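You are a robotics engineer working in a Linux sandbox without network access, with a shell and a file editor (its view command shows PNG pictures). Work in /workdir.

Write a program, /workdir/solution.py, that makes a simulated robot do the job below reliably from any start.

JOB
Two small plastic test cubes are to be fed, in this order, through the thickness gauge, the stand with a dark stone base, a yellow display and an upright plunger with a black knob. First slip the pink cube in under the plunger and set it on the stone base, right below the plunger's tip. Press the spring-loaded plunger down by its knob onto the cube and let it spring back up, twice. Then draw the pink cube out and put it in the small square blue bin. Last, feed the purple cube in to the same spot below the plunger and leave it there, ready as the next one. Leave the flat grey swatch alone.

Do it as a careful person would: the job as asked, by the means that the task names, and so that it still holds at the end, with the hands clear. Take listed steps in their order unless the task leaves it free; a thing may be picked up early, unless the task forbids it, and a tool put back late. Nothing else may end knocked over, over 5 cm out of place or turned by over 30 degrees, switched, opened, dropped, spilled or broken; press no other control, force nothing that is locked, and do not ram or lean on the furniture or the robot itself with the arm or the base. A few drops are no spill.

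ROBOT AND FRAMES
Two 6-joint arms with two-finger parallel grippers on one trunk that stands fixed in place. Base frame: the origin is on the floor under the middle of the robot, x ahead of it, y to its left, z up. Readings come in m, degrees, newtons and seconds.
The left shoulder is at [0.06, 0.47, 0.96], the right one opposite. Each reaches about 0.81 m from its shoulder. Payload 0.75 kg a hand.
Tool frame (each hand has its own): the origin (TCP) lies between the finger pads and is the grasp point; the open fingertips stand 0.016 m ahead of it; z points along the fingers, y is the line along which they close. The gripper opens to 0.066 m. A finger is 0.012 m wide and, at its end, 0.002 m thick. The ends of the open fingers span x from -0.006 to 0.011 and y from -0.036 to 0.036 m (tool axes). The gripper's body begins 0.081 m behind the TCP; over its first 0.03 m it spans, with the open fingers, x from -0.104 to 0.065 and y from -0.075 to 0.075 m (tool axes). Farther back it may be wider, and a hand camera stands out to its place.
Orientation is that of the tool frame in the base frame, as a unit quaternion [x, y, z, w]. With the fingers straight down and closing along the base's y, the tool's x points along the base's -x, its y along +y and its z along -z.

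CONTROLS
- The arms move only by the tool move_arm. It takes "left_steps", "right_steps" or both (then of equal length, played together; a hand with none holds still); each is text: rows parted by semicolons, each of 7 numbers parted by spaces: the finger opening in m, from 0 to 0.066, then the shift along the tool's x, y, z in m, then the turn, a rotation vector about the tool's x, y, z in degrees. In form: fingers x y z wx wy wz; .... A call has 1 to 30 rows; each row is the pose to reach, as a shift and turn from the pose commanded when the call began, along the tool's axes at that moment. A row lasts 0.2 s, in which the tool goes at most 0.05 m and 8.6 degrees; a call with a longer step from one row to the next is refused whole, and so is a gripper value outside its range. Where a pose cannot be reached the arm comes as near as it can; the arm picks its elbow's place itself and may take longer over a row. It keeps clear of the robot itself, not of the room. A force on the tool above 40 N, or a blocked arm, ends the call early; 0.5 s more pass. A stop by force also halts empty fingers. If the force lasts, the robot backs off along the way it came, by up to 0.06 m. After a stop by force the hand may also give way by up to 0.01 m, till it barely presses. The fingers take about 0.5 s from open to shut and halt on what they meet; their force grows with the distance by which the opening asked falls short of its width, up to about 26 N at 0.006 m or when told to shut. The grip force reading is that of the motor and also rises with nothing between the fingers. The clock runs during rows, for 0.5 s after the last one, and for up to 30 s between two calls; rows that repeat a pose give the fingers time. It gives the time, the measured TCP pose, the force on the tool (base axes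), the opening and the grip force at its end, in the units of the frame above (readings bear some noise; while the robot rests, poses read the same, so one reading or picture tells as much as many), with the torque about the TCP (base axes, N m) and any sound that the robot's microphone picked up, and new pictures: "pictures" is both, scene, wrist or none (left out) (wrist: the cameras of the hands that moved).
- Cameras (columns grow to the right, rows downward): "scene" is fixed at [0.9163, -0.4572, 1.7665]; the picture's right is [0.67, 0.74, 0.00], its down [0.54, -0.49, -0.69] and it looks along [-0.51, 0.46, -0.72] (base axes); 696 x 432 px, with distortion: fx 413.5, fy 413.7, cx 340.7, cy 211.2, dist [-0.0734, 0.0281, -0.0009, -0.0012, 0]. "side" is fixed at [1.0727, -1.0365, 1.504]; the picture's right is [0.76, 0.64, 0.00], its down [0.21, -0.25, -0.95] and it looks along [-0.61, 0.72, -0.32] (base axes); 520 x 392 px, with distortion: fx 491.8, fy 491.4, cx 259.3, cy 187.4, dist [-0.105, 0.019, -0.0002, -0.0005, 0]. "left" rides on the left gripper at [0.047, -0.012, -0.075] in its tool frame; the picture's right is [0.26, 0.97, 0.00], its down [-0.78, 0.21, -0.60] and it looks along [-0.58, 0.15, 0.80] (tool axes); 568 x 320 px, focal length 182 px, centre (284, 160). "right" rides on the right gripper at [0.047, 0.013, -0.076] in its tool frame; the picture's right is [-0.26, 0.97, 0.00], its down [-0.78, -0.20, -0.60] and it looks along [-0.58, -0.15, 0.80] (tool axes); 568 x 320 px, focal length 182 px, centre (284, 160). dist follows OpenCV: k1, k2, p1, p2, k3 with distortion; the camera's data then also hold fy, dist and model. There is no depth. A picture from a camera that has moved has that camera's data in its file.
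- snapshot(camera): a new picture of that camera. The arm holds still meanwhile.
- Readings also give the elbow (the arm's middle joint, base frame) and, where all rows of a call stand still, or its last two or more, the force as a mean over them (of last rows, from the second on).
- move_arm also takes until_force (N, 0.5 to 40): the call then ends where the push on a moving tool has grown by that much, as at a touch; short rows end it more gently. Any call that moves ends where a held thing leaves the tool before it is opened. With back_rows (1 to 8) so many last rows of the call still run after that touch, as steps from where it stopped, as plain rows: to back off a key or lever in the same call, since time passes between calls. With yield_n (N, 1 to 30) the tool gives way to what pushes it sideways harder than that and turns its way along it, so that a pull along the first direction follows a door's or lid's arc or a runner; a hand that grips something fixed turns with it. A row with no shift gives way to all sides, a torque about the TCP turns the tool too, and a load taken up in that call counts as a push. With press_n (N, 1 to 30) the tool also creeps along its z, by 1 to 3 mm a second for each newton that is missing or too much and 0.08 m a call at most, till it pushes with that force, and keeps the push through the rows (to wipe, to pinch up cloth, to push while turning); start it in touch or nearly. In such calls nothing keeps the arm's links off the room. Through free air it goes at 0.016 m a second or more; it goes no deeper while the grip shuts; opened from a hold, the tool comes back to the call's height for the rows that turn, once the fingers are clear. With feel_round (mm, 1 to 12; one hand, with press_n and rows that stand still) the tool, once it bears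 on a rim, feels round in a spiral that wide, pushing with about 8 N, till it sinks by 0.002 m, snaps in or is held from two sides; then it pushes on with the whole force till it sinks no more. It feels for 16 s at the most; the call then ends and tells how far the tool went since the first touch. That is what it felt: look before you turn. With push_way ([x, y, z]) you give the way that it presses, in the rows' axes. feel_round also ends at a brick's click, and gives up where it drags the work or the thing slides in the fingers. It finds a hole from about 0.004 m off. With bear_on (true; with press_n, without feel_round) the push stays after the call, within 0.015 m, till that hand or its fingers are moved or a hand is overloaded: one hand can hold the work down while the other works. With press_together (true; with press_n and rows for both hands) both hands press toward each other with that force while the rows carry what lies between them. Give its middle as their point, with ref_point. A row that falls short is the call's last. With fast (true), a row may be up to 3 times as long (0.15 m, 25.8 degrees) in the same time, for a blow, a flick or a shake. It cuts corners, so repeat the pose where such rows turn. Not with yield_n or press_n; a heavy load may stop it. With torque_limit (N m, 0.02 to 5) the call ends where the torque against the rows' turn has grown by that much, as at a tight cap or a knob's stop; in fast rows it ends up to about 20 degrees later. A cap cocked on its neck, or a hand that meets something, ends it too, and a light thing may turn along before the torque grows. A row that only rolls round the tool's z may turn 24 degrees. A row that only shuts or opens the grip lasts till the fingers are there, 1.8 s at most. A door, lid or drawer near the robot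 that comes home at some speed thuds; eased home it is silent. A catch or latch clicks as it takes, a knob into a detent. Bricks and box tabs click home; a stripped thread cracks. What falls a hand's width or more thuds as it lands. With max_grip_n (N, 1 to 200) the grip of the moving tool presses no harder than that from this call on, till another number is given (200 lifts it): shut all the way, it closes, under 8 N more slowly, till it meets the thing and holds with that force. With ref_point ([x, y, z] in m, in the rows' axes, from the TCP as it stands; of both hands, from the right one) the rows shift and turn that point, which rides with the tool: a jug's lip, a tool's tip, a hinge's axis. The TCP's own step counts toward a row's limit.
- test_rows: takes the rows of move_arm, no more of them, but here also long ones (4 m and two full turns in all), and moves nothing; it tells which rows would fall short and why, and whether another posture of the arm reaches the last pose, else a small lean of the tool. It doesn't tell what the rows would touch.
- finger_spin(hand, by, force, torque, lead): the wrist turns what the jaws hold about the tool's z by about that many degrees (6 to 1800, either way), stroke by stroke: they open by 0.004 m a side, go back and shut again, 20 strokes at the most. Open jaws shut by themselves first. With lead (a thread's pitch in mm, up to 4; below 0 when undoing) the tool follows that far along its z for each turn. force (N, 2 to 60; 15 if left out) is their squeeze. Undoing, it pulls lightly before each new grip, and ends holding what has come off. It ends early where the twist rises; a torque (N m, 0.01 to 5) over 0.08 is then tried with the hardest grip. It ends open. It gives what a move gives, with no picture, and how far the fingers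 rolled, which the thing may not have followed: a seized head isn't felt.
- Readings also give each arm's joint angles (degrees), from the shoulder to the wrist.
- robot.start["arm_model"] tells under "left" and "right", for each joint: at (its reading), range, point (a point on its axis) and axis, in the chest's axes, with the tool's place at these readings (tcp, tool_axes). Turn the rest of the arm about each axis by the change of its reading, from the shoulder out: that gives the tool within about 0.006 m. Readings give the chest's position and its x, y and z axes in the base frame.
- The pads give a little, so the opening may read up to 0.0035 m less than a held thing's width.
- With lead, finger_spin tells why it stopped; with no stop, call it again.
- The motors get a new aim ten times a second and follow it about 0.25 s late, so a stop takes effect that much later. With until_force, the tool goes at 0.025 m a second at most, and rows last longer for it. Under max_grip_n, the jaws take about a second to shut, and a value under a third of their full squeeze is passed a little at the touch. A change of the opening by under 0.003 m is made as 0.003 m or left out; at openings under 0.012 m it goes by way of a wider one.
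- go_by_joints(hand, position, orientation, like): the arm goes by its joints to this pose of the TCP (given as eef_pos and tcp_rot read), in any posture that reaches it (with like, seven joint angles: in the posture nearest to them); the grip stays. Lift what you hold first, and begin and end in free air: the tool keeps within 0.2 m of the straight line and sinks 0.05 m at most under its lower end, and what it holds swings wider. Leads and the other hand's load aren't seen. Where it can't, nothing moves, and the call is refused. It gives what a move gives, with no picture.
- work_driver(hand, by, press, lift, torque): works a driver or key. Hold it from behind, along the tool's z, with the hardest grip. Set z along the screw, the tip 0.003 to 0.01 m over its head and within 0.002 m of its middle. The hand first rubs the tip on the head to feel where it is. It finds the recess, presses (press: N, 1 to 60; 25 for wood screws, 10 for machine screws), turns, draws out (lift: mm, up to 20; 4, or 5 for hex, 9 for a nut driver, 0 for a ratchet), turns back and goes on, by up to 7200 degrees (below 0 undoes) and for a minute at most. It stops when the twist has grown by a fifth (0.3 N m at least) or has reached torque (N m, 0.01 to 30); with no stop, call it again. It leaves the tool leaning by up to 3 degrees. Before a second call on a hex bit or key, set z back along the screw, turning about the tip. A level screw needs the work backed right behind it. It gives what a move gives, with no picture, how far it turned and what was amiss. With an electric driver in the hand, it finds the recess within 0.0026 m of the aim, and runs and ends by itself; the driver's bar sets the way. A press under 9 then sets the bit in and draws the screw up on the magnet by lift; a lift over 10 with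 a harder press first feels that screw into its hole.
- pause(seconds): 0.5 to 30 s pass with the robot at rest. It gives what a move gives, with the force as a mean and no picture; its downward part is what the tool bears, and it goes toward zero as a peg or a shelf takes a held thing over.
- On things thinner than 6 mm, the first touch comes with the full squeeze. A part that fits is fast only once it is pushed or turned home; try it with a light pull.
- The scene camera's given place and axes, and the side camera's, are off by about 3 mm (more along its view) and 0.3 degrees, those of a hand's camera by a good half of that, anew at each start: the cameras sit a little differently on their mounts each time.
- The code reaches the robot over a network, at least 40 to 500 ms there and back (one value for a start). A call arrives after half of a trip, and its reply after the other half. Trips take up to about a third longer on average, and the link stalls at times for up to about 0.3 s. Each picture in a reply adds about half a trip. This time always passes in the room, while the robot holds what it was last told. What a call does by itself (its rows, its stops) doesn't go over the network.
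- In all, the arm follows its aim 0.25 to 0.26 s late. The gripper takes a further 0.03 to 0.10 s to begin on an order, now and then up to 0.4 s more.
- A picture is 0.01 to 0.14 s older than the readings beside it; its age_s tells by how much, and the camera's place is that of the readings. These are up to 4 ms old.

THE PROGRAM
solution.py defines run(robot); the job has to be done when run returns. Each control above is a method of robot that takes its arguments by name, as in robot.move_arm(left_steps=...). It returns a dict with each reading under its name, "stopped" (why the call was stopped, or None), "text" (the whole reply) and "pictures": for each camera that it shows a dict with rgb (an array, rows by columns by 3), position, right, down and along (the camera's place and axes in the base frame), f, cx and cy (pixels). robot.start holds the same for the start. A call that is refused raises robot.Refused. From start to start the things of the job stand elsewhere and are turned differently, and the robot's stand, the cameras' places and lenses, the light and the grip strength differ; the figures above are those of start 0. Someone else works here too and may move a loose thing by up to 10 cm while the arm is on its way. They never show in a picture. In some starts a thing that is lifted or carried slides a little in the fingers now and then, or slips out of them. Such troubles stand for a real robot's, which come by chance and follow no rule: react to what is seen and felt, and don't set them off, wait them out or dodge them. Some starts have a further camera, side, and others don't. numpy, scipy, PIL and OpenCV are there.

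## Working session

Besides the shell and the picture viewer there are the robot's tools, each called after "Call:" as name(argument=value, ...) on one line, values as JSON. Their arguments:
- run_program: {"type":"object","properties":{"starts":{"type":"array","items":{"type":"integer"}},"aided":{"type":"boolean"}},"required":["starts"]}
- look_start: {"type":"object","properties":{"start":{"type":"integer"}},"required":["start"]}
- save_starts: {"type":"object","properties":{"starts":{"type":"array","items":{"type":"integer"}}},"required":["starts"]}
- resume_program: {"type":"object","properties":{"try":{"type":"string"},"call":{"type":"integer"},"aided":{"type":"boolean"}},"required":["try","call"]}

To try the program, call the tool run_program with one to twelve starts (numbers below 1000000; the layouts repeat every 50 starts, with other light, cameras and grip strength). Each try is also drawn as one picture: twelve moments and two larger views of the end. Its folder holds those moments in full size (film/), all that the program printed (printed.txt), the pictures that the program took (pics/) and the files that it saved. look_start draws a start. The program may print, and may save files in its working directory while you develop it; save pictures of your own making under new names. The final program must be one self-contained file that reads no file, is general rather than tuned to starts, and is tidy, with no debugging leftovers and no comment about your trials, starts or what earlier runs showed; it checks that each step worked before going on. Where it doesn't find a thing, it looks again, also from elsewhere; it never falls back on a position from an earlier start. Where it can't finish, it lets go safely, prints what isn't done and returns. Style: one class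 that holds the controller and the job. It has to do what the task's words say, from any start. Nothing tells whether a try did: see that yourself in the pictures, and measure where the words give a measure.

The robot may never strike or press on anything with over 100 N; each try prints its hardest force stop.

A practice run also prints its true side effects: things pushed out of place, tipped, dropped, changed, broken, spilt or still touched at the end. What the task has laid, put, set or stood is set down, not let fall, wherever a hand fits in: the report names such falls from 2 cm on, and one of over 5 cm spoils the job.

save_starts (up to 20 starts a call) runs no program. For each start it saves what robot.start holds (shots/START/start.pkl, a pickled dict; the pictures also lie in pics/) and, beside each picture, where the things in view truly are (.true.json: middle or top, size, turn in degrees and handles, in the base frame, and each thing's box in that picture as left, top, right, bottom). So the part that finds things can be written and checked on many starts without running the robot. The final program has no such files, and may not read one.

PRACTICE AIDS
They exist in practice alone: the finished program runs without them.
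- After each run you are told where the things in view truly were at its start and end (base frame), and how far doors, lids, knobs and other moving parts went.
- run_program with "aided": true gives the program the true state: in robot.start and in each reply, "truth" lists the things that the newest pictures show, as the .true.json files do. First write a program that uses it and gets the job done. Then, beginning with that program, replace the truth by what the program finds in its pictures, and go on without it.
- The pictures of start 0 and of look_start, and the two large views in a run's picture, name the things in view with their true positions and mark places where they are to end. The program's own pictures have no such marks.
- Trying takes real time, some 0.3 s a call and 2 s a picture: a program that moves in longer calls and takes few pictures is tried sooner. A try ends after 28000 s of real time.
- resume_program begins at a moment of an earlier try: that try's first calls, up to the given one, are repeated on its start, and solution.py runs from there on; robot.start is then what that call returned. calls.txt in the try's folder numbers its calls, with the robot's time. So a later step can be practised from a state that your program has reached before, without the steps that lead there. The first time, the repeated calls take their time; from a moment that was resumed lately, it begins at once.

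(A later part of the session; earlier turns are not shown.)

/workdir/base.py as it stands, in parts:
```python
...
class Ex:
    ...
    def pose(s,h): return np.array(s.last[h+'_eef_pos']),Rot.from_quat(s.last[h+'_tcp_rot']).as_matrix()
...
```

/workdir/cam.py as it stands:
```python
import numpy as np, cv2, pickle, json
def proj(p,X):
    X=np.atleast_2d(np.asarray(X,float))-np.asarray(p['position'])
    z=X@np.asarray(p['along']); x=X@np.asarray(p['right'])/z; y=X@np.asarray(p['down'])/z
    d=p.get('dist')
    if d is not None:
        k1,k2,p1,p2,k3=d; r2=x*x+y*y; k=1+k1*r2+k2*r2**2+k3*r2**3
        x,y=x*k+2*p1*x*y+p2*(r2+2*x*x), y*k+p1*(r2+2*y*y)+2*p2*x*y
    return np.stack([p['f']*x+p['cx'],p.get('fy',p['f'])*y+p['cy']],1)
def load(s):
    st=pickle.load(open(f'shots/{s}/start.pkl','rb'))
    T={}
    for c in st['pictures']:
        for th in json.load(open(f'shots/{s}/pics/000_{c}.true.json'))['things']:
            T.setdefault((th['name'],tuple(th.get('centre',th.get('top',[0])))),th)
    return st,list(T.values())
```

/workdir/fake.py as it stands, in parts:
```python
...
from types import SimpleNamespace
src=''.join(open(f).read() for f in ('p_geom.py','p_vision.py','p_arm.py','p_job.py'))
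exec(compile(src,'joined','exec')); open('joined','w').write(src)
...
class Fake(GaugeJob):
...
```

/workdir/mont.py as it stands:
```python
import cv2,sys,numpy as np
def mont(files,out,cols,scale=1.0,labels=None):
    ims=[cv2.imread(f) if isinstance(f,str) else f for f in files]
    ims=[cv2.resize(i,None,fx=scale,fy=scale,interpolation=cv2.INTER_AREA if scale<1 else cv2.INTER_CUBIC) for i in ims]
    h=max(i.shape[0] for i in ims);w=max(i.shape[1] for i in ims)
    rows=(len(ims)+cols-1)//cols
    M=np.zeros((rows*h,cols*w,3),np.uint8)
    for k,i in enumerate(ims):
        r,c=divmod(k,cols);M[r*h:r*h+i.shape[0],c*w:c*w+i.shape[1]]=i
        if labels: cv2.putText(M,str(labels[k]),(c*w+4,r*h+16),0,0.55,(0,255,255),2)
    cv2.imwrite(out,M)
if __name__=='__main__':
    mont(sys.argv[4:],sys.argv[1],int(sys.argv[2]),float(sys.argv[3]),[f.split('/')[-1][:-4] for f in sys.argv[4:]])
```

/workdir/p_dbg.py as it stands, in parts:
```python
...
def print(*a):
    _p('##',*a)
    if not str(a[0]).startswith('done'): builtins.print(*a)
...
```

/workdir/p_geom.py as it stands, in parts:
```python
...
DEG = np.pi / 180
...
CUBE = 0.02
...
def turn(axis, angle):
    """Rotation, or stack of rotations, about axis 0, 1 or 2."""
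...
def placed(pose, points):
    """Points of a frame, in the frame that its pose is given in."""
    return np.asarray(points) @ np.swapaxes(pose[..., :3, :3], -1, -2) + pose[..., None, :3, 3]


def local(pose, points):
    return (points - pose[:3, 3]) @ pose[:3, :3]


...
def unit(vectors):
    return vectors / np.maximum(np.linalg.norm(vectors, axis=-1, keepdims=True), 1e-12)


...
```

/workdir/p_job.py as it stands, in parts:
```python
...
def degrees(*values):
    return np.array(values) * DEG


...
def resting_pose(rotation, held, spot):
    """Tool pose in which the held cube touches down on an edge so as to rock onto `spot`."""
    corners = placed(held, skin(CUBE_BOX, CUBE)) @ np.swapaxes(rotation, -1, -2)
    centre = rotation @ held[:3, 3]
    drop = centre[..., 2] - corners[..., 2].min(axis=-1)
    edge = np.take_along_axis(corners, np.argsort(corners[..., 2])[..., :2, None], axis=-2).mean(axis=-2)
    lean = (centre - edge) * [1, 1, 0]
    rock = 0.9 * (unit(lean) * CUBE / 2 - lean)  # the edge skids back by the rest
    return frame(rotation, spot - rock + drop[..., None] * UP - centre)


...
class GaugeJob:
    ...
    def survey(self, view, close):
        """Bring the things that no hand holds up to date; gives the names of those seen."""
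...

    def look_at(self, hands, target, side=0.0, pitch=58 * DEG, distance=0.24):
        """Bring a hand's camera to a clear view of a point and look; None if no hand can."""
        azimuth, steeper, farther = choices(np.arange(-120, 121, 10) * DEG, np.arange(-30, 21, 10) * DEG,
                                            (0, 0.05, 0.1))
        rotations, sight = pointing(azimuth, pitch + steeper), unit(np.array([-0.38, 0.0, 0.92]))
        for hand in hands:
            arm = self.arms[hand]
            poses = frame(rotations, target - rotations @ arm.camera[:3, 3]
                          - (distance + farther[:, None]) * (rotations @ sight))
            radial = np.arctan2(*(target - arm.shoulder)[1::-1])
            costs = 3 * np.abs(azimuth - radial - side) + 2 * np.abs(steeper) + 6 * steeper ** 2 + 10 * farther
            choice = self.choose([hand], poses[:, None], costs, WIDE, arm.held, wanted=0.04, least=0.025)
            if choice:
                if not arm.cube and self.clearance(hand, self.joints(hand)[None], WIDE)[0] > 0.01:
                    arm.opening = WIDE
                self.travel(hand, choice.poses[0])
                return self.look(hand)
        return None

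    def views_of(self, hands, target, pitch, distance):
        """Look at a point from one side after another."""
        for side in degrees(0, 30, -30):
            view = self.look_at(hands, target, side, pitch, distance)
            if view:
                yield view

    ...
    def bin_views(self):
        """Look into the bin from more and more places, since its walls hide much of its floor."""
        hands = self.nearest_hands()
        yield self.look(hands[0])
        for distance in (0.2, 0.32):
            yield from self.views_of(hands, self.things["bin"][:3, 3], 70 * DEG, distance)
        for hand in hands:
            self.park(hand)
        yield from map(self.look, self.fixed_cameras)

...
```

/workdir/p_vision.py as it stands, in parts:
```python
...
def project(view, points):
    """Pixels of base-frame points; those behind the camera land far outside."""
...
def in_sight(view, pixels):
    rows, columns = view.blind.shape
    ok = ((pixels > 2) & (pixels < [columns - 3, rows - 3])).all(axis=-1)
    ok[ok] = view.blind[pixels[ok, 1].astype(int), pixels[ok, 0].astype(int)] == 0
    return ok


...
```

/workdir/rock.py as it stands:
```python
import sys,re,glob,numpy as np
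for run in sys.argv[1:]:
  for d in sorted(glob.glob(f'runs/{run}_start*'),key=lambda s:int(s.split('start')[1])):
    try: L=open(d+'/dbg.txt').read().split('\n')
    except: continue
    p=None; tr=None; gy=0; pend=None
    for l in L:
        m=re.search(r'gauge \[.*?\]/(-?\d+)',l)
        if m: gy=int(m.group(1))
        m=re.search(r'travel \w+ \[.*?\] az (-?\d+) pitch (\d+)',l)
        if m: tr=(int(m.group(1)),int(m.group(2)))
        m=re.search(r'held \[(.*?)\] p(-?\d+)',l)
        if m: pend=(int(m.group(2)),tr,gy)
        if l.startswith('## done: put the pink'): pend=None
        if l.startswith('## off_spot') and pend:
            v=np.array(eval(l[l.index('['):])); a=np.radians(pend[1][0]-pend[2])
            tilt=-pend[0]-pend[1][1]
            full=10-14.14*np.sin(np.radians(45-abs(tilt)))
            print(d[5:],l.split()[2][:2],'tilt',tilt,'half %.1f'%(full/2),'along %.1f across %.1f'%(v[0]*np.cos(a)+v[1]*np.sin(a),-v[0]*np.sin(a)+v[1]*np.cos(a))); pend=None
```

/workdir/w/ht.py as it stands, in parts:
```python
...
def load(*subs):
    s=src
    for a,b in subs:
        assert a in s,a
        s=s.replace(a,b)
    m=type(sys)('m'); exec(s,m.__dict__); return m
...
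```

Call:
run_program(starts=[217,182,178,172,181,194,171,188])

```text
start 217: the program ran to its end; ended at 264 s after 181 calls; force stops 0; side effects: none; picture: runs/026_start217/film.png
truly, at the start (base frame, m): calibration cube middle [0.415, -0.091, 0.87], turned 62.0 degrees; thickness gauge anvil top [0.469, 0.059, 0.891], turned -45.0 degrees; thickness gauge plunger middle [0.466, 0.056, 1.077], slid to -0.0 (shut 0.0, open 0.055); printed tray middle [0.646, -0.025, 0.882], turned -85.0 degrees; calibration cube middle [0.448, -0.04, 0.87], turned -127.0 degrees; cable clip middle [0.423, 0.541, 1.346], turned 8.0 degrees; filament dryer lid middle [0.48, 0.438, 1.008], turned to -0.0 degrees (shut 0.0, open 100.0); cable clip middle [0.425, 0.585, 1.346], turned 9.0 degrees; cable clip middle [0.471, 0.542, 1.346], turned -18.0 degrees; hardware cabinet clips drawer middle [0.45, 0.588, 1.353], slid to 0.0 (shut 0.0, open 0.129); calibration cube middle [0.531, 0.535, 1.349], turned 3.0 degrees; filament dryer middle [0.48, 0.44, 0.907], turned 0.0 degrees; calibration cube middle [0.533, 0.577, 1.349], turned 12.0 degrees; dryer heat dial middle [0.398, 0.296, 0.9], turned to 0.0 degrees (shut 0.0, open 120.0); hardware cabinet belts drawer middle [0.45, 0.588, 1.425], slid to 0.0 (shut 0.0, open 0.129); calibration cube middle [0.563, 0.537, 1.349], turned -6.0 degrees
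truly, at the end (base frame, m): calibration cube middle [0.637, -0.019, 0.874], turned 144.0 degrees; thickness gauge anvil top [0.469, 0.059, 0.891], turned -45.0 degrees; thickness gauge plunger middle [0.466, 0.056, 1.077], slid to -0.0 (shut 0.0, open 0.055); printed tray middle [0.646, -0.025, 0.882], turned -85.0 degrees; calibration cube middle [0.468, 0.056, 0.901], turned -105.0 degrees; cable clip middle [0.423, 0.541, 1.346], turned 8.0 degrees; filament dryer lid middle [0.48, 0.438, 1.008], turned to -0.0 degrees (shut 0.0, open 100.0); cable clip middle [0.425, 0.585, 1.346], turned 9.0 degrees; cable clip middle [0.471, 0.542, 1.346], turned -18.0 degrees; hardware cabinet clips drawer middle [0.45, 0.588, 1.353], slid to 0.0 (shut 0.0, open 0.129); calibration cube middle [0.531, 0.535, 1.349], turned 3.0 degrees; filament dryer middle [0.48, 0.44, 0.907], turned 0.0 degrees; calibration cube middle [0.533, 0.577, 1.349], turned 12.0 degrees; dryer heat dial middle [0.398, 0.296, 0.9], turned to 0.0 degrees (shut 0.0, open 120.0); hardware cabinet belts drawer middle [0.45, 0.588, 1.425], slid to 0.0 (shut 0.0, open 0.129); calibration cube middle [0.563, 0.537, 1.349], turned -6.0 degrees
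truly, parts that move: thickness gauge plunger slides from 0 (shut) to 55 (open) mm: -0 at the start, -0 to 35.5 on the way, -0 at the end; filament dryer lid turns from 0 (shut) to 100 (open) degrees: -0 at the start, -0 to -0 on the way, -0 at the end; hardware cabinet clips drawer slides from 0 (shut) to 129 (open) mm: 0 at the start, 0 to 0 on the way, 0 at the end; dryer heat dial turns from 0 (shut) to 120 (open) degrees: 0 at the start, 0 to 0 on the way, 0 at the end; hardware cabinet belts drawer slides from 0 (shut) to 129 (open) mm: 0 at the start, 0 to 0 on the way, 0 at the end; thickness gauge zero button slides from 0 (shut) to 5 (open) mm: -0 at the start, -0 to -0 on the way, -0 at the end; filament dryer start button slides from 0 (shut) to 5 (open) mm: -0 at the start, -0 to -0 on the way, -0 at the end

start 182: the program ran to its end; ended at 282 s after 177 calls; force stops 0; side effects: none; picture: runs/026_start182/film.png
truly, at the start (base frame, m): calibration cube middle [0.348, 0.045, 0.87], turned -106.0 degrees; thickness gauge anvil top [0.469, 0.059, 0.891], turned -45.0 degrees; thickness gauge plunger middle [0.466, 0.056, 1.077], slid to -0.0 (shut 0.0, open 0.055); printed tray middle [0.672, -0.049, 0.882], turned -53.0 degrees; calibration cube middle [0.398, -0.08, 0.87], turned -131.0 degrees; cable clip middle [0.423, 0.541, 1.346], turned 8.0 degrees; filament dryer lid middle [0.48, 0.438, 1.008], turned to -0.0 degrees (shut 0.0, open 100.0); cable clip middle [0.471, 0.542, 1.346], turned -18.0 degrees; hardware cabinet clips drawer middle [0.45, 0.588, 1.353], slid to 0.0 (shut 0.0, open 0.129); calibration cube middle [0.531, 0.535, 1.349], turned 3.0 degrees; filament dryer middle [0.48, 0.44, 0.907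], turned 0.0 degrees; dryer heat dial middle [0.398, 0.296, 0.9], turned to 0.0 degrees (shut 0.0, open 120.0); hardware cabinet belts drawer middle [0.45, 0.588, 1.425], slid to 0.0 (shut 0.0, open 0.129); calibration cube middle [0.563, 0.537, 1.349], turned -6.0 degrees; filament dryer start button middle [0.468, 0.304, 0.905], slid to -0.0 (shut 0.0, open 0.005); hardware cabinet cubes drawer middle [0.565, 0.588, 1.353], slid to 0.0 (shut 0.0, open 0.129)
truly, at the end (base frame, m): calibration cube middle [0.676, -0.057, 0.874], turned -67.0 degrees; thickness gauge anvil top [0.469, 0.059, 0.891], turned -45.0 degrees; thickness gauge plunger middle [0.466, 0.056, 1.077], slid to -0.0 (shut 0.0, open 0.055); printed tray middle [0.672, -0.049, 0.882], turned -53.0 degrees; calibration cube middle [0.468, 0.057, 0.901], turned -180.0 degrees; cable clip middle [0.423, 0.541, 1.346], turned 8.0 degrees; filament dryer lid middle [0.48, 0.438, 1.008], turned to -0.0 degrees (shut 0.0, open 100.0); cable clip middle [0.471, 0.542, 1.346], turned -18.0 degrees; hardware cabinet clips drawer middle [0.45, 0.588, 1.353], slid to 0.0 (shut 0.0, open 0.129); calibration cube middle [0.531, 0.535, 1.349], turned 3.0 degrees; filament dryer middle [0.48, 0.44, 0.907], turned 0.0 degrees; dryer heat dial middle [0.398, 0.296, 0.9], turned to 0.0 degrees (shut 0.0, open 120.0); hardware cabinet belts drawer middle [0.45, 0.588, 1.425], slid to 0.0 (shut 0.0, open 0.129); calibration cube middle [0.563, 0.537, 1.349], turned -6.0 degrees; filament dryer start button middle [0.468, 0.304, 0.905], slid to -0.0 (shut 0.0, open 0.005); hardware cabinet cubes drawer middle [0.565, 0.588, 1.353], slid to 0.0 (shut 0.0, open 0.129)
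truly, parts that move: thickness gauge plunger slides from 0 (shut) to 55 (open) mm: -0 at the start, -0 to 35.6 on the way, -0 at the end; filament dryer lid turns from 0 (shut) to 100 (open) degrees: -0 at the start, -0 to -0 on the way, -0 at the end; hardware cabinet clips drawer slides from 0 (shut) to 129 (open) mm: 0 at the start, 0 to 0 on the way, 0 at the end; dryer heat dial turns from 0 (shut) to 120 (open) degrees: 0 at the start, 0 to 0 on the way, 0 at the end; hardware cabinet belts drawer slides from 0 (shut) to 129 (open) mm: 0 at the start, 0 to 0 on the way, 0 at the end; filament dryer start button slides from 0 (shut) to 5 (open) mm: -0 at the start, -0 to -0 on the way, -0 at the end; hardware cabinet cubes drawer slides from 0 (shut) to 129 (open) mm: 0 at the start, 0 to 0 on the way, 0 at the end; thickness gauge zero button slides from 0 (shut) to 5 (open) mm: -0 at the start, -0 to -0 on the way, -0 at the end

start 178: the program ran to its end; ended at 274 s after 177 calls; force stops 0; side effects: none; picture: runs/026_start178/film.png
truly, at the start (base frame, m): calibration cube middle [0.341, 0.024, 0.87], turned 124.0 degrees; thickness gauge anvil top [0.469, 0.109, 0.891], turned -45.0 degrees; thickness gauge plunger middle [0.466, 0.106, 1.077], slid to -0.0 (shut 0.0, open 0.055); printed tray middle [0.663, 0.041, 0.882], turned -110.0 degrees; calibration cube middle [0.428, 0.008, 0.87], turned 140.0 degrees; filament dryer lid middle [0.48, 0.488, 1.008], turned to -0.0 degrees (shut 0.0, open 100.0); cable clip middle [0.423, 0.591, 1.346], turned 8.0 degrees; cable clip middle [0.471, 0.592, 1.346], turned -18.0 degrees; hardware cabinet clips drawer middle [0.45, 0.638, 1.353], slid to 0.0 (shut 0.0, open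 0.129); dryer heat dial middle [0.398, 0.346, 0.9], turned to 0.0 degrees (shut 0.0, open 120.0); filament dryer middle [0.48, 0.49, 0.907], turned 0.0 degrees; calibration cube middle [0.531, 0.585, 1.349], turned 3.0 degrees; filament dryer start button middle [0.468, 0.354, 0.905], slid to -0.0 (shut 0.0, open 0.005); calibration cube middle [0.563, 0.587, 1.349], turned -6.0 degrees; hardware cabinet belts drawer middle [0.45, 0.638, 1.425], slid to 0.0 (shut 0.0, open 0.129); hardware cabinet cubes drawer middle [0.565, 0.638, 1.353], slid to 0.0 (shut 0.0, open 0.129)
truly, at the end (base frame, m): calibration cube middle [0.655, 0.037, 0.874], turned 117.0 degrees; thickness gauge anvil top [0.469, 0.109, 0.891], turned -45.0 degrees; thickness gauge plunger middle [0.466, 0.106, 1.077], slid to -0.0 (shut 0.0, open 0.055); printed tray middle [0.663, 0.041, 0.882], turned -110.0 degrees; calibration cube middle [0.466, 0.106, 0.901], turned 124.0 degrees; filament dryer lid middle [0.48, 0.488, 1.008], turned to -0.0 degrees (shut 0.0, open 100.0); cable clip middle [0.423, 0.591, 1.346], turned 8.0 degrees; cable clip middle [0.471, 0.592, 1.346], turned -18.0 degrees; hardware cabinet clips drawer middle [0.45, 0.638, 1.353], slid to 0.0 (shut 0.0, open 0.129); dryer heat dial middle [0.398, 0.346, 0.9], turned to 0.0 degrees (shut 0.0, open 120.0); filament dryer middle [0.48, 0.49, 0.907], turned 0.0 degrees; calibration cube middle [0.531, 0.585, 1.349], turned 3.0 degrees; filament dryer start button middle [0.468, 0.354, 0.905], slid to -0.0 (shut 0.0, open 0.005); calibration cube middle [0.563, 0.587, 1.349], turned -6.0 degrees; hardware cabinet belts drawer middle [0.45, 0.638, 1.425], slid to 0.0 (shut 0.0, open 0.129); hardware cabinet cubes drawer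 middle [0.565, 0.638, 1.353], slid to 0.0 (shut 0.0, open 0.129)
truly, parts that move: thickness gauge plunger slides from 0 (shut) to 55 (open) mm: -0 at the start, -0 to 35.4 on the way, -0 at the end; filament dryer lid turns from 0 (shut) to 100 (open) degrees: -0 at the start, -0 to -0 on the way, -0 at the end; hardware cabinet clips drawer slides from 0 (shut) to 129 (open) mm: 0 at the start, 0 to 0 on the way, 0 at the end; dryer heat dial turns from 0 (shut) to 120 (open) degrees: 0 at the start, 0 to 0 on the way, 0 at the end; filament dryer start button slides from 0 (shut) to 5 (open) mm: -0 at the start, -0 to -0 on the way, -0 at the end; hardware cabinet belts drawer slides from 0 (shut) to 129 (open) mm: 0 at the start, 0 to 0 on the way, 0 at the end; hardware cabinet cubes drawer slides from 0 (shut) to 129 (open) mm: 0 at the start, 0 to 0 on the way, 0 at the end; thickness gauge zero button slides from 0 (shut) to 5 (open) mm: -0 at the start, -0 to -0 on the way, -0 at the end

start 172: the program ran to its end; ended at 327 s after 201 calls; force stops 0; side effects: none; picture: runs/026_start172/film.png
truly, at the start (base frame, m): calibration cube middle [0.394, -0.059, 0.87], turned -62.0 degrees; thickness gauge anvil top [0.519, 0.109, 0.891], turned -45.0 degrees; thickness gauge plunger middle [0.516, 0.106, 1.077], slid to -0.0 (shut 0.0, open 0.055); printed tray middle [0.646, -0.03, 0.882], turned 11.0 degrees; calibration cube middle [0.452, -0.016, 0.87], turned -1.0 degrees; filament dryer lid middle [0.53, 0.488, 1.008], turned to -0.0 degrees (shut 0.0, open 100.0); dryer heat dial middle [0.448, 0.346, 0.9], turned to 0.0 degrees (shut 0.0, open 120.0); hardware cabinet clips drawer middle [0.5, 0.638, 1.353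], slid to 0.0 (shut 0.0, open 0.129); filament dryer middle [0.53, 0.49, 0.907], turned 0.0 degrees; filament dryer start button middle [0.518, 0.354, 0.905], slid to -0.0 (shut 0.0, open 0.005); hardware cabinet belts drawer middle [0.5, 0.638, 1.425], slid to 0.0 (shut 0.0, open 0.129); hardware cabinet cubes drawer middle [0.615, 0.638, 1.353], slid to 0.0 (shut 0.0, open 0.129); colour swatch middle [0.39, 0.2, 0.862], turned 90.0 degrees; shop rag middle [0.491, 0.255, 0.863], its own corners [[0.556, 0.19, 0.861], [0.557, 0.197, 0.862], [0.553, 0.196, 0.862], [0.546, 0.192, 0.863]], 26% lying open; hardware cabinet couplers drawer middle [0.5, 0.638, 1.497], slid to 0.0 (shut 0.0, open 0.129); hardware cabinet batteries drawer middle [0.615, 0.638, 1.425], slid to 0.0 (shut 0.0, open 0.129)
truly, at the end (base frame, m): calibration cube middle [0.63, -0.05, 0.874], turned -41.0 degrees; thickness gauge anvil top [0.519, 0.109, 0.891], turned -45.0 degrees; thickness gauge plunger middle [0.516, 0.106, 1.077], slid to -0.0 (shut 0.0, open 0.055); printed tray middle [0.646, -0.03, 0.882], turned 11.0 degrees; calibration cube middle [0.517, 0.109, 0.901], turned -20.0 degrees; filament dryer lid middle [0.53, 0.488, 1.008], turned to -0.0 degrees (shut 0.0, open 100.0); dryer heat dial middle [0.448, 0.346, 0.9], turned to 0.0 degrees (shut 0.0, open 120.0); filament dryer start button middle [0.518, 0.354, 0.905], slid to -0.0 (shut 0.0, open 0.005); colour swatch middle [0.39, 0.2, 0.862], turned 90.0 degrees; filament dryer middle [0.53, 0.49, 0.907], turned 0.0 degrees; hardware cabinet clips drawer middle [0.5, 0.638, 1.353], slid to 0.0 (shut 0.0, open 0.129); shop rag middle [0.491, 0.255, 0.863], its own corners [[0.556, 0.19, 0.861], [0.557, 0.197, 0.862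], [0.553, 0.196, 0.862], [0.546, 0.192, 0.863]], 26% lying open; thickness gauge zero button middle [0.489, 0.079, 1.012], slid to -0.0 (shut 0.0, open 0.005); hardware cabinet belts drawer middle [0.5, 0.638, 1.425], slid to 0.0 (shut 0.0, open 0.129); thickness gauge middle [0.532, 0.122, 0.972], turned -45.0 degrees
truly, parts that move: thickness gauge plunger slides from 0 (shut) to 55 (open) mm: -0 at the start, -0 to 35.6 on the way, -0 at the end; filament dryer lid turns from 0 (shut) to 100 (open) degrees: -0 at the start, -0 to -0 on the way, -0 at the end; dryer heat dial turns from 0 (shut) to 120 (open) degrees: 0 at the start, 0 to 0 on the way, 0 at the end; hardware cabinet clips drawer slides from 0 (shut) to 129 (open) mm: 0 at the start, 0 to 0 on the way, 0 at the end; filament dryer start button slides from 0 (shut) to 5 (open) mm: -0 at the start, -0 to -0 on the way, -0 at the end; hardware cabinet belts drawer slides from 0 (shut) to 129 (open) mm: 0 at the start, 0 to 0 on the way, 0 at the end; hardware cabinet cubes drawer slides from 0 (shut) to 129 (open) mm: 0 at the start, 0 to 0 on the way, 0 at the end; hardware cabinet couplers drawer slides from 0 (shut) to 129 (open) mm: 0 at the start, 0 to 0 on the way, 0 at the end

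start 181: the program ran to its end; ended at 243 s after 154 calls; force stops 0; side effects: none; picture: runs/026_start181/film.png
truly, at the start (base frame, m): calibration cube middle [0.353, -0.082, 0.87], turned 174.0 degrees; thickness gauge anvil top [0.469, 0.059, 0.891], turned -45.0 degrees; thickness gauge plunger middle [0.466, 0.056, 1.077], slid to -0.0 (shut 0.0, open 0.055); printed tray middle [0.68, -0.077, 0.882], turned 80.0 degrees; calibration cube middle [0.432, -0.051, 0.87], turned -39.0 degrees; filament dryer lid middle [0.48, 0.438, 1.008], turned to -0.0 degrees (shut 0.0, open 100.0); cable clip middle [0.471, 0.542, 1.346], turned -18.0 degrees; hardware cabinet clips drawer middle [0.45, 0.588, 1.353], slid to 0.0 (shut 0.0, open 0.129); calibration cube middle [0.531, 0.535, 1.349], turned 3.0 degrees; filament dryer middle [0.48, 0.44, 0.907], turned 0.0 degrees; dryer heat dial middle [0.398, 0.296, 0.9], turned to 0.0 degrees (shut 0.0, open 120.0); hardware cabinet belts drawer middle [0.45, 0.588, 1.425], slid to 0.0 (shut 0.0, open 0.129); filament dryer start button middle [0.468, 0.304, 0.905], slid to -0.0 (shut 0.0, open 0.005); hardware cabinet cubes drawer middle [0.565, 0.588, 1.353], slid to 0.0 (shut 0.0, open 0.129); calibration cube middle [0.596, 0.539, 1.349], turned 15.0 degrees; shaft coupler middle [0.417, 0.538, 1.495], turned 12.0 degrees
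truly, at the end (base frame, m): calibration cube middle [0.674, -0.08, 0.874], turned 12.0 degrees; thickness gauge anvil top [0.469, 0.059, 0.891], turned -45.0 degrees; thickness gauge plunger middle [0.466, 0.056, 1.077], slid to -0.0 (shut 0.0, open 0.055); printed tray middle [0.679, -0.077, 0.882], turned 80.0 degrees; calibration cube middle [0.468, 0.059, 0.901], turned 35.0 degrees; filament dryer lid middle [0.48, 0.438, 1.008], turned to -0.0 degrees (shut 0.0, open 100.0); cable clip middle [0.471, 0.542, 1.346], turned -18.0 degrees; hardware cabinet clips drawer middle [0.45, 0.588, 1.353], slid to 0.0 (shut 0.0, open 0.129); calibration cube middle [0.531, 0.535, 1.349], turned 3.0 degrees; filament dryer middle [0.48, 0.44, 0.907], turned 0.0 degrees; dryer heat dial middle [0.398, 0.296, 0.9], turned to 0.0 degrees (shut 0.0, open 120.0); hardware cabinet belts drawer middle [0.45, 0.588, 1.425], slid to 0.0 (shut 0.0, open 0.129); filament dryer start button middle [0.468, 0.304, 0.905], slid to -0.0 (shut 0.0, open 0.005); hardware cabinet cubes drawer middle [0.565, 0.588, 1.353], slid to 0.0 (shut 0.0, open 0.129); calibration cube middle [0.596, 0.539, 1.349], turned 15.0 degrees; shaft coupler middle [0.417, 0.538, 1.495], turned 12.0 degrees
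truly, parts that move: thickness gauge plunger slides from 0 (shut) to 55 (open) mm: -0 at the start, -0 to 35.6 on the way, -0 at the end; filament dryer lid turns from 0 (shut) to 100 (open) degrees: -0 at the start, -0 to -0 on the way, -0 at the end; hardware cabinet clips drawer slides from 0 (shut) to 129 (open) mm: 0 at the start, 0 to 0 on the way, 0 at the end; dryer heat dial turns from 0 (shut) to 120 (open) degrees: 0 at the start, 0 to 0 on the way, 0 at the end; hardware cabinet belts drawer slides from 0 (shut) to 129 (open) mm: 0 at the start, 0 to 0 on the way, 0 at the end; filament dryer start button slides from 0 (shut) to 5 (open) mm: -0 at the start, -0 to -0 on the way, -0 at the end; hardware cabinet cubes drawer slides from 0 (shut) to 129 (open) mm: 0 at the start, 0 to 0 on the way, 0 at the end; thickness gauge zero button slides from 0 (shut) to 5 (open) mm: -0 at the start, -0 to -0 on the way, -0 at the end

start 194: the program ran to its end; ended at 259 s after 177 calls; force stops 0; side effects: none; picture: runs/026_start194/film.png
truly, at the start (base frame, m): calibration cube middle [0.353, 0.035, 0.87], turned -33.0 degrees; thickness gauge anvil top [0.469, 0.059, 0.891], turned -45.0 degrees; thickness gauge plunger middle [0.466, 0.056, 1.077], slid to -0.0 (shut 0.0, open 0.055); printed tray middle [0.639, -0.082, 0.882], turned 102.0 degrees; calibration cube middle [0.427, -0.104, 0.87], turned 160.0 degrees; cable clip middle [0.423, 0.541, 1.346], turned 8.0 degrees; filament dryer lid middle [0.48, 0.438, 1.008], turned to -0.0 degrees (shut 0.0, open 100.0); cable clip middle [0.471, 0.542, 1.346], turned -18.0 degrees; hardware cabinet clips drawer middle [0.45, 0.588, 1.353], slid to 0.0 (shut 0.0, open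 0.129); calibration cube middle [0.531, 0.535, 1.349], turned 3.0 degrees; filament dryer middle [0.48, 0.44, 0.907], turned 0.0 degrees; hardware cabinet belts drawer middle [0.45, 0.588, 1.425], slid to 0.0 (shut 0.0, open 0.129); dryer heat dial middle [0.398, 0.296, 0.9], turned to 0.0 degrees (shut 0.0, open 120.0); calibration cube middle [0.563, 0.537, 1.349], turned -6.0 degrees; hardware cabinet cubes drawer middle [0.565, 0.588, 1.353], slid to 0.0 (shut 0.0, open 0.129); filament dryer start button middle [0.468, 0.304, 0.905], slid to -0.0 (shut 0.0, open 0.005)
truly, at the end (base frame, m): calibration cube middle [0.624, -0.081, 0.874], turned -86.0 degrees; thickness gauge anvil top [0.469, 0.059, 0.891], turned -45.0 degrees; thickness gauge plunger middle [0.466, 0.056, 1.077], slid to -0.0 (shut 0.0, open 0.055); printed tray middle [0.639, -0.082, 0.882], turned 102.0 degrees; calibration cube middle [0.468, 0.058, 0.901], turned -144.0 degrees; cable clip middle [0.423, 0.541, 1.346], turned 8.0 degrees; filament dryer lid middle [0.48, 0.438, 1.008], turned to -0.0 degrees (shut 0.0, open 100.0); cable clip middle [0.471, 0.542, 1.346], turned -18.0 degrees; hardware cabinet clips drawer middle [0.45, 0.588, 1.353], slid to 0.0 (shut 0.0, open 0.129); calibration cube middle [0.531, 0.535, 1.349], turned 3.0 degrees; filament dryer middle [0.48, 0.44, 0.907], turned 0.0 degrees; hardware cabinet belts drawer middle [0.45, 0.588, 1.425], slid to 0.0 (shut 0.0, open 0.129); dryer heat dial middle [0.398, 0.296, 0.9], turned to 0.0 degrees (shut 0.0, open 120.0); calibration cube middle [0.563, 0.537, 1.349], turned -6.0 degrees; hardware cabinet cubes drawer middle [0.565, 0.588, 1.353], slid to 0.0 (shut 0.0, open 0.129); filament dryer start button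 middle [0.468, 0.304, 0.905], slid to -0.0 (shut 0.0, open 0.005)
truly, parts that move: thickness gauge plunger slides from 0 (shut) to 55 (open) mm: -0 at the start, -0 to 35.6 on the way, -0 at the end; filament dryer lid turns from 0 (shut) to 100 (open) degrees: -0 at the start, -0 to -0 on the way, -0 at the end; hardware cabinet clips drawer slides from 0 (shut) to 129 (open) mm: 0 at the start, 0 to 0 on the way, 0 at the end; hardware cabinet belts drawer slides from 0 (shut) to 129 (open) mm: 0 at the start, 0 to 0 on the way, 0 at the end; dryer heat dial turns from 0 (shut) to 120 (open) degrees: 0 at the start, 0 to 0 on the way, 0 at the end; hardware cabinet cubes drawer slides from 0 (shut) to 129 (open) mm: 0 at the start, 0 to 0 on the way, 0 at the end; filament dryer start button slides from 0 (shut) to 5 (open) mm: -0 at the start, -0 to -0 on the way, -0 at the end; thickness gauge zero button slides from 0 (shut) to 5 (open) mm: -0 at the start, -0 to -0 on the way, -0 at the end

start 171: the program ran to its end; ended at 265 s after 162 calls; force stops 0; side effects: none; picture: runs/026_start171/film.png
truly, at the start (base frame, m): calibration cube middle [0.37, -0.008, 0.87], turned 71.0 degrees; thickness gauge anvil top [0.515, -0.007, 0.891], turned -90.0 degrees; thickness gauge plunger middle [0.511, -0.007, 1.077], slid to -0.0 (shut 0.0, open 0.055); printed tray middle [0.599, -0.175, 0.882], turned 18.0 degrees; calibration cube middle [0.38, -0.092, 0.87], turned -173.0 degrees
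truly, at the end (base frame, m): calibration cube middle [0.603, -0.171, 0.874], turned 105.0 degrees; thickness gauge anvil top [0.515, -0.007, 0.891], turned -90.0 degrees; thickness gauge plunger middle [0.511, -0.007, 1.077], slid to -0.0 (shut 0.0, open 0.055); printed tray middle [0.599, -0.175, 0.882], turned 18.0 degrees; calibration cube middle [0.514, -0.01, 0.901], turned 166.0 degrees; thickness gauge zero button middle [0.473, -0.007, 1.012], slid to -0.0 (shut 0.0, open 0.005)
truly, parts that move: thickness gauge plunger slides from 0 (shut) to 55 (open) mm: -0 at the start, -0 to 35.6 on the way, -0 at the end; thickness gauge zero button slides from 0 (shut) to 5 (open) mm: -0 at the start, -0 to -0 on the way, -0 at the end; filament dryer start button slides from 0 (shut) to 5 (open) mm: -0 at the start, -0 to -0 on the way, -0 at the end; dryer heat dial turns from 0 (shut) to 120 (open) degrees: 0 at the start, 0 to 0 on the way, 0 at the end; filament dryer lid turns from 0 (shut) to 100 (open) degrees: -0 at the start, -0 to -0 on the way, -0 at the end; ultrasonic timer dial turns from 0 (shut) to 60 (open) degrees: 0 at the start, 0 to 0 on the way, 0 at the end; ultrasonic cleaner start button slides from 0 (shut) to 5 (open) mm: -0 at the start, -0 to -0 on the way, -0 at the end

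start 188: the program ran to its end; ended at 228 s after 162 calls; force stops 0; side effects: none; picture: runs/026_start188/film.png
truly, at the start (base frame, m): calibration cube middle [0.378, 0.037, 0.87], turned 175.0 degrees; thickness gauge anvil top [0.515, -0.007, 0.891], turned -90.0 degrees; thickness gauge plunger middle [0.511, -0.007, 1.077], slid to -0.0 (shut 0.0, open 0.055); printed tray middle [0.629, -0.177, 0.882], turned 19.0 degrees; calibration cube middle [0.362, -0.052, 0.87], turned -71.0 degrees
truly, at the end (base frame, m): calibration cube middle [0.625, -0.177, 0.874], turned -161.0 degrees; thickness gauge anvil top [0.515, -0.007, 0.891], turned -90.0 degrees; thickness gauge plunger middle [0.511, -0.007, 1.077], slid to -0.0 (shut 0.0, open 0.055); printed tray middle [0.629, -0.177, 0.882], turned 19.0 degrees; calibration cube middle [0.512, -0.008, 0.901], turned -90.0 degrees
truly, parts that move: thickness gauge plunger slides from 0 (shut) to 55 (open) mm: -0 at the start, -0 to 35.6 on the way, -0 at the end; filament dryer start button slides from 0 (shut) to 5 (open) mm: -0 at the start, -0 to -0 on the way, -0 at the end; dryer heat dial turns from 0 (shut) to 120 (open) degrees: 0 at the start, 0 to 0 on the way, 0 at the end; thickness gauge zero button slides from 0 (shut) to 5 (open) mm: -0 at the start, -0 to -0 on the way, -0 at the end; filament dryer lid turns from 0 (shut) to 100 (open) degrees: -0 at the start, -0 to -0 on the way, -0 at the end; ultrasonic timer dial turns from 0 (shut) to 60 (open) degrees: 0 at the start, 0 to 0 on the way, 0 at the end; ultrasonic cleaner start button slides from 0 (shut) to 5 (open) mm: -0 at the start, -0 to -0 on the way, -0 at the end
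```

```bash
cd /workdir && python3 sm.py 026; python3 rock.py 026; python3 pb2.py 026; tail -3 solution.py | cut -c1-120
```

```text
026_start171 F29 ('r', '3.4') pi1.7 | pi1.8 | pi1.8 | | pu1.9 |
026_start172 F30 ('r', '26.3') pi2.0 | pi2.3 | pi3.3 | | pu1.4 |
026_start178 F29 ('r', '38.0') pi0.8 | pi0.9 | pi1.0 | | pu3.8 |
026_start181 F27 ('r', '31.1') pi1.8 | pi1.8 | pi1.8 | | pu0.5 |
026_start182 F25 ('r', '32.0') slide[3.0, -0.0, 2.0]/-1@44 pi0.7 | pi1.3 | pi1.6 | slide[3.0, 0.0, 1.0]/3@191 | pu1.7 |
026_start188 F26 ('r', '8.6') pi0.5 | pi0.4 | pi0.2 | | pu3.2 |
026_start194 F28 ('r', '17.7') pi1.4 | pi2.6 | pi2.7 | | pu1.7 |
026_start217 F28 ('r', '31.3') pi1.6 | pi1.9 | pi2.1 | | pu2.8 |
026_start171 pi tilt 17 half 1.7 along -0.9 across 1.5
026_start171 pu tilt 18 half 1.8 along -1.9 across -0.4
026_start172 pi tilt 18 half 1.8 along -0.7 across 1.9
026_start172 pu tilt 15 half 1.5 along 0.2 across 1.3
026_start178 pi tilt 17 half 1.7 along -0.6 across 0.6
026_start178 pu tilt 28 half 2.9 along -3.7 across -0.2
026_start181 pi tilt 17 half 1.7 along -1.7 across 0.6
026_start181 pu tilt 17 half 1.7 along -0.1 across 0.5
026_start182 pi tilt 31 half 3.3 along -0.1 across 0.7
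026_start182 pu tilt 20 half 2.0 along -1.6 across 0.7
026_start188 pi tilt 15 half 1.5 along 0.0 across 0.5
026_start188 pu tilt 14 half 1.4 along -0.6 across 3.1
026_start194 pi tilt 35 half 3.8 along 1.4 across 0.0
026_start194 pu tilt 19 half 1.9 along -1.6 across 0.0
026_start217 pi tilt 18 half 1.8 along -1.6 across 0.0
026_start217 pu tilt 26 half 2.7 along -2.8 across 0.2
026_start171 [ 0.15 -0.6   1.87] FP [] | scene [(0, 28), (78, 185)] hand [(249, 449), (0, 0), (0, 0)]
026_start172 [0.76 0.04 2.02] FP [] | scene [(90, 164), (93, 166)] hand [(0, 0), (0, 53), (0, 0)]
026_start178 [ 0.84 -0.57  1.75] FP [] | scene [(60, 156), (60, 157)] hand [(0, 0), (0, 0), (0, 0)]
026_start181 [0.2  0.21 2.04] FP [] | scene [(31, 116), (34, 116)] hand [(0, 0), (116, 219), (0, 0)]
026_start182 [ 0.73 -0.65  1.74] FP [] | scene [(59, 142), (59, 143)] hand [(0, 0), (74, 193), (0, 0)]
026_start188 [ 0.66 -0.79  1.61] FP [] | scene [(55, 157), (59, 155)] hand [(179, 301), (0, 0), (0, 0)]
026_start194 [ 0.2  -0.55  1.87] FP [] | scene [(98, 159), (63, 141)] hand [(0, 0), (0, 61), (0, 0)]
026_start217 [ 1.13 -0.24  1.73] FP [] | scene [(62, 150), (63, 151)] hand [(0, 0), (121, 217), (0, 0)]
    try: Dbg(robot).run()
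    except Exception: print(traceback.format_exc())
    finally: open('texts.txt','w').write('\n=====\n'.join(_TEXTS)); pickle.dump(_LOG,open('log.pkl','wb')); open('dbg.tx
```

```bash
cd /workdir && awk '/done: press the plunger a second/{f=1} f' runs/026_start178/dbg.txt | grep -v '^      q' | cut -c1-150 | sed -n 14,42p; python3 - <<'EOF'
import pickle,cv2,numpy as np
from mont import mont
L=pickle.load(open('runs/026_start178/log.pkl','rb'))
k=[i for i,e in enumerate(L) if e.get('held') and e['held'][0]=='pink'][-1]
sel=L[k:k+6]
mont([e['rgb'][...,::-1].copy()[:320,:568] for e in sel],'w/m178.png',2,1.0,[f"{e['cam']} {e['t']:.0f}" for e in sel])
EOF
```

```text
[171] look right (0.3s) bin [661.6, 36.4, 859.8]/71 gauge [463.4, 106.2, 890.9]/44 held [5.1, -1.7, 9.9] p-22 purple [420.6, 4.6, 870.2]/51 err [0.2, 
   bin_way ['right'] ('right', 38.0, np.float64(17.3)) 0.0s
   bin_way ['right'] ('right', 38.0, np.float64(17.3)) 0.0s
[171] travel right [579, -4, 940] az 28 pitch 20 q [47, 43, 73, -104, 19, 112]
[177] look right (0.2s) bin [660.6, 37.2, 859.9]/71 held [5.0, -1.6, 10.0] p-23 err [0.2, -0.1, 0.4, -1.4, 2.1, -0.2] [-2.1, -1.0, 2.3]
   glide [641.0, 28.0, 935.5] miss [0.8, -1.0, -2.1] F [-14.4, -17.8, 8.0] w 0.0189
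[180] look right (0.3s) bin [659.4, 36.7, 860.1]/71 held [4.8, -1.6, 10.0] p-23 err [0.2, -0.1, 0.4, -1.4, 2.1, -0.2] [-2.1, -1.0, 2.3]
   glide [638.8, 28.3, 932.7] miss [-0.9, 0.6, -9.8] F [15.0, 20.1, -11.4] w 0.0189
   glide [638.8, 28.3, 932.7] miss [-0.1, -0.5, -1.2] F [14.2, 18.6, -11.0] w 0.0189
   glide [638.8, 28.3, 920.7] miss [0.6, -1.0, -3.6] F [-3.6, -3.9, 6.1] w 0.0189
   glide [638.8, 28.3, 920.7] miss [0.5, -0.7, -3.1] F [6.9, 6.6, -7.9] w 0.0189
   glide [638.8, 28.3, 920.7] miss [-0.0, -0.2, -2.3] F [14.9, 18.8, -12.2] w 0.0189
   glide [578.9, -4.3, 940.5] miss [-2.1, 0.9, 1.9] F [16.2, 14.1, -8.1] w 0.0279
[194] look right (0.1s) bin [659.4, 37.3, 860.0]/71 err [0.2, -0.1, 0.4, -1.4, 2.1, -0.2] [-2.1, -1.0, 2.3]
[194] travel right [562, -60, 948] az 40 pitch 50 q [39, 37, 66, 1, 38, -1]
[200] look right (0.1s) bin [658.8, 37.9, 860.0]/71 err [0.2, -0.1, 0.4, -1.4, 2.1, -0.2] [-2.1, -1.0, 2.3]
[200] travel right [580, -75, 948] az 50 pitch 50 q [34, 39, 62, 15, 41, -24]
[203] look right (0.1s) bin [658.3, 38.5, 859.9]/70 err [0.2, -0.1, 0.4, -1.4, 2.1, -0.2] [-2.1, -1.0, 2.3]
[203] travel right [546, -41, 948] az 30 pitch 50 q [44, 37, 64, -14, 40, 22]
[207] look right (0.1s) bin [658.2, 38.5, 859.8]/70 err [0.2, -0.1, 0.4, -1.4, 2.1, -0.2] [-2.1, -1.0, 2.3]
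## done: put the pink cube in the bin
[207] look scene (0.2s) bin [658.4, 38.8, 859.8]/70 
[210] travel right [386, -38, 934] az 51 pitch 50 q [54, 18, 100, -4, 22, 6]
[214] look right (0.2s) gauge [463.4, 106.2, 890.9]/44 purple [420.8, 4.6, 870.3]/51 err [0.3, -0.1, 0.4, -1.4, 2.2, -0.2] [-2.0, -1.0, 2.3]
   glide [406.8, -12.7, 900.7] miss [-1.2, 0.4, 1.6] F [-8.3, -12.8, 1.3] w 0.0417
[217] look right (0.1s) gauge [463.4, 106.3, 890.9]/44 purple [420.7, 4.4, 870.4]/50 err [0.3, -0.2, 0.4, -1.4, 2.2, -0.2] [-1.9, -1.0, 2.3]
   glide [419.3, 2.7, 880.9] miss [-1.5, -0.8, -1.0] F [-10.9, -12.3, 3.3] w 0.0417
   glide [419.3, 2.7, 880.9] miss [-0.6, 1.1, -0.6] F [-9.9, -11.9, 2.3] w 0.0417
   glide [419.9, 4.5, 911.4] miss [1.7, 1.0, -0.9] F [-1.9, -0.6, -9.6] w 0.0189
```

View /workdir/w/m178.png

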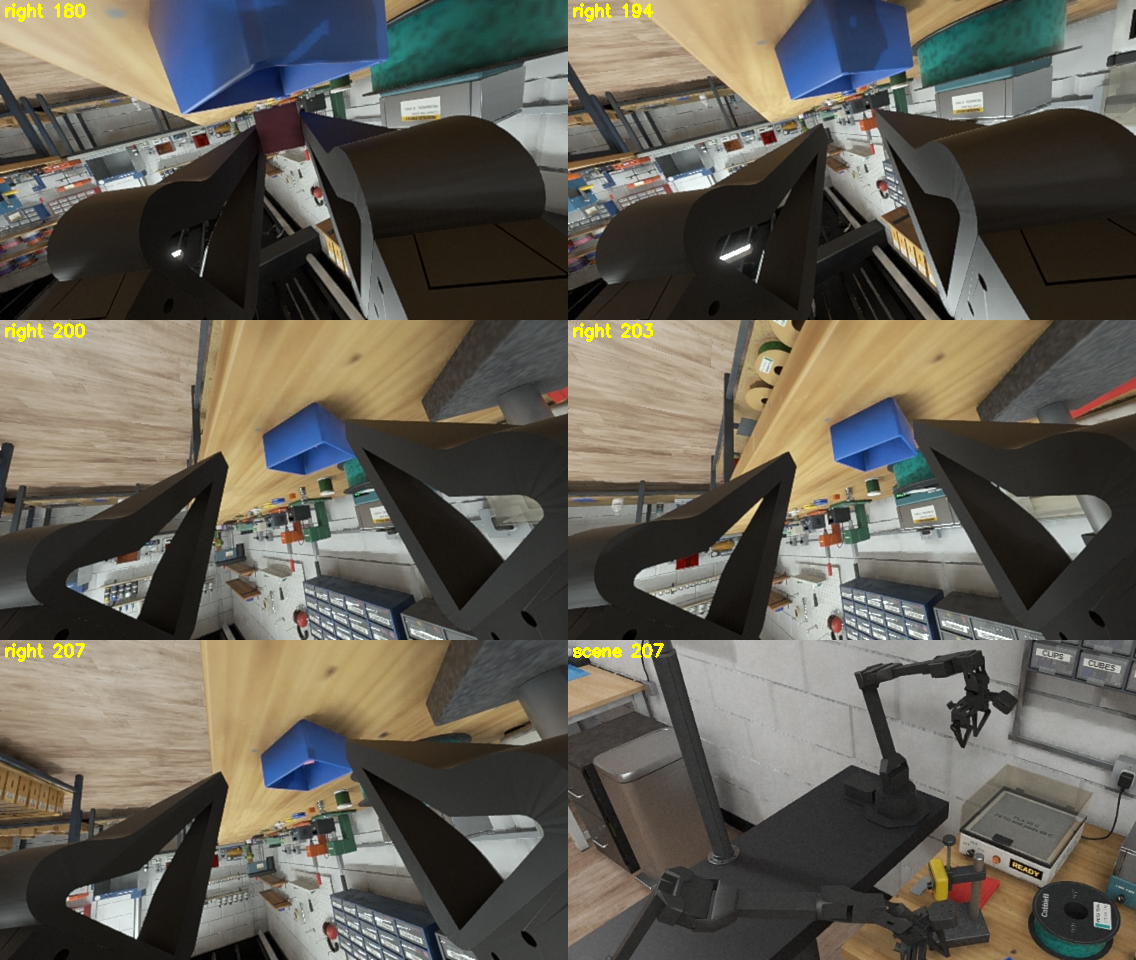

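```bash
cd /workdir && python3 - <<'EOF'
s=open('p_job.py').read()
def rep(a,b):
    global s
    assert s.count(a)==1,a
    s=s.replace(a,b)
rep('''    def look_at(self, hands, target, side=0.0, pitch=58 * DEG, distance=0.24):
        """Bring a hand's camera to a clear view of a point and look; None if no hand can."""
''','''    def look_at(self, hands, target, side=0.0, pitch=58 * DEG, distance=0.24, flatter=22.5 * DEG):
        """Bring a hand's camera to a clear view of a point and look; None if no hand can.

        The fingers point down by about `pitch`, and the line of sight is by `flatter` less steep.
        """
''')
rep('''unit(np.array([-0.38, 0.0, 0.92]))''','''turn(1, -flatter)[:, 2]''')
rep('''    def views_of(self, hands, target, pitch, distance):''','''    def views_of(self, hands, target, *stance):''')
rep('''self.look_at(hands, target, side, pitch, distance)''','''self.look_at(hands, target, side, *stance)''')
rep('''        for distance in (0.2, 0.32):
            yield from self.views_of(hands, self.things["bin"][:3, 3], 70 * DEG, distance)
''','''        for stance in ((70 * DEG, 0.2, 5 * DEG), (70 * DEG, 0.3, 15 * DEG)):
            yield from self.views_of(hands, self.things["bin"][:3, 3], *stance)
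''')
rep('''    rock = 0.9 * (unit(lean) * CUBE / 2 - lean)  # the edge skids back by the rest
''','''    # A cube that is poised nearly above its edge rolls the whole way; a flatter one mostly skids.
    rock = unit(lean) * np.interp(np.linalg.norm(lean, axis=-1, keepdims=True),
                                  (0.0025, 0.0046, 0.0077, CUBE / 2), (0.008, 0.0028, 0.002, 0.0))
''')
open('p_job.py','w').write(s)
EOF
cat > bv.py <<'EOF'
from fake import *
import sys
from multiprocessing import Pool
def cover(v,tray):
    """for cube places on a grid: px area of the top face seen through the opening"""
    eye=local(tray,v.pose[:3,3]); out=[]
    g=np.linspace(-.009,.009,10); top=np.array([(x,y,.024) for x in g for y in g])
    for cx in np.linspace(-.028,.028,5):
        for cy in np.linspace(-.028,.028,5):
            p=top+[cx,cy,0]; r=p+(eye-p)*(.045-.024)/(eye[2]-.024)
            px=project(v,placed(tray,p)); ok=(np.abs(r[:,:2]).max(1)<.038)&in_sight(v,px)
            c=project(v,placed(tray,np.array([[cx,cy,.024],[cx+.002,cy,.024],[cx,cy+.002,.024]]))); a=abs(np.linalg.det(c[1:]-c[0]))
            out.append(ok.sum()*a)
    return np.array(out)
def one(n):
    res=[]
    for stances in ([(70*DEG,.2,22.5*DEG),(70*DEG,.32,22.5*DEG)],[(70*DEG,.2,5*DEG),(70*DEG,.3,15*DEG)],[(70*DEG,.2,5*DEG),(70*DEG,.28,5*DEG)],[(70*DEG,.17,2*DEG),(70*DEG,.25,2*DEG)]):
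        j=Fake(n,'none'); j.survey(None,False); best=np.zeros(25); first=None; el=[]
        for st in stances:
            for v in j.views_of(['right','left'],j.T['bin'][:3,3],*st):
                c=cover(v,j.T['bin']); best=np.maximum(best,c); el.append(int(np.degrees(np.arcsin(unit(v.pose[:3,3]-j.T['bin'][:3,3])[2]))))
                if first is None: first=c
        res.append(f"{(first>25).sum():2d}/{(best>25).sum():2d} el{max(el)} n{len(el)} r{j.minroom*1000:.0f}")
    return n,res
if __name__=='__main__':
    for n,r in Pool(4).map(one,[0,1,2,5,7,8,12,17,18,22,26,28,29,31,32,35,37,39,44,16,21]): print(n,' | '.join(r))
EOF
OMP_NUM_THREADS=1 timeout 550 python3 bv.py
```

```text
0 21/25 el47 n6 r75 | 25/25 el65 n6 r53 | 25/25 el65 n6 r53 | 25/25 el68 n6 r35
1 16/19 el37 n6 r46 | 24/24 el45 n6 r41 | 24/24 el45 n6 r41 | 20/20 el38 n6 r41
2 25/25 el47 n6 r44 | 25/25 el55 n6 r39 | 25/25 el55 n6 r39 | 25/25 el58 n6 r40
5 15/19 el37 n6 r42 | 20/20 el44 n6 r43 | 20/20 el45 n6 r43 | 20/20 el48 n6 r43
7 20/20 el47 n6 r59 | 20/25 el45 n6 r35 | 20/25 el55 n6 r35 | 25/25 el48 n6 r57
8 25/25 el47 n6 r76 | 25/25 el55 n6 r51 | 25/25 el55 n6 r51 | 25/25 el58 n6 r40
12 15/20 el37 n6 r59 | 20/20 el45 n6 r59 | 20/20 el45 n6 r59 | 20/20 el48 n6 r59
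17 20/20 el37 n6 r45 | 24/25 el45 n6 r44 | 24/25 el45 n6 r47 | 25/25 el48 n6 r45
18 25/25 el47 n6 r47 | 25/25 el45 n6 r37 | 25/25 el54 n6 r37 | 25/25 el48 n6 r47
22 20/20 el37 n6 r40 | 24/25 el45 n6 r68 | 24/25 el45 n6 r68 | 25/25 el48 n6 r45
26 15/20 el37 n6 r44 | 20/20 el45 n6 r43 | 20/20 el45 n6 r43 | 20/25 el48 n6 r65
28  8/19 el37 n6 r49 | 19/19 el35 n6 r48 | 19/19 el35 n6 r48 | 20/20 el38 n6 r49
29 15/20 el37 n6 r43 | 20/20 el45 n6 r43 | 20/20 el45 n6 r51 | 20/25 el48 n6 r57
31 16/22 el37 n6 r57 | 25/25 el45 n6 r58 | 25/25 el45 n6 r57 | 25/25 el48 n6 r81
32 15/20 el37 n6 r60 | 20/20 el45 n6 r59 | 20/20 el45 n6 r59 | 20/25 el47 n6 r59
35 20/24 el37 n6 r40 | 25/25 el45 n6 r40 | 25/25 el45 n6 r40 | 25/25 el48 n6 r40
37 25/25 el47 n6 r66 | 25/25 el55 n6 r47 | 25/25 el55 n6 r47 | 25/25 el58 n6 r51
39 18/23 el37 n6 r53 | 25/25 el45 n6 r53 | 25/25 el45 n6 r53 | 25/25 el48 n6 r53
44 20/20 el47 n6 r55 | 20/25 el45 n6 r43 | 20/25 el45 n6 r43 | 25/25 el48 n6 r55
16 22/25 el47 n6 r70 | 25/25 el55 n6 r51 | 25/25 el55 n6 r51 | 25/25 el58 n6 r37
21 20/25 el47 n6 r69 | 25/25 el55 n6 r48 | 25/25 el55 n6 r48 | 25/25 el58 n6 r36
```

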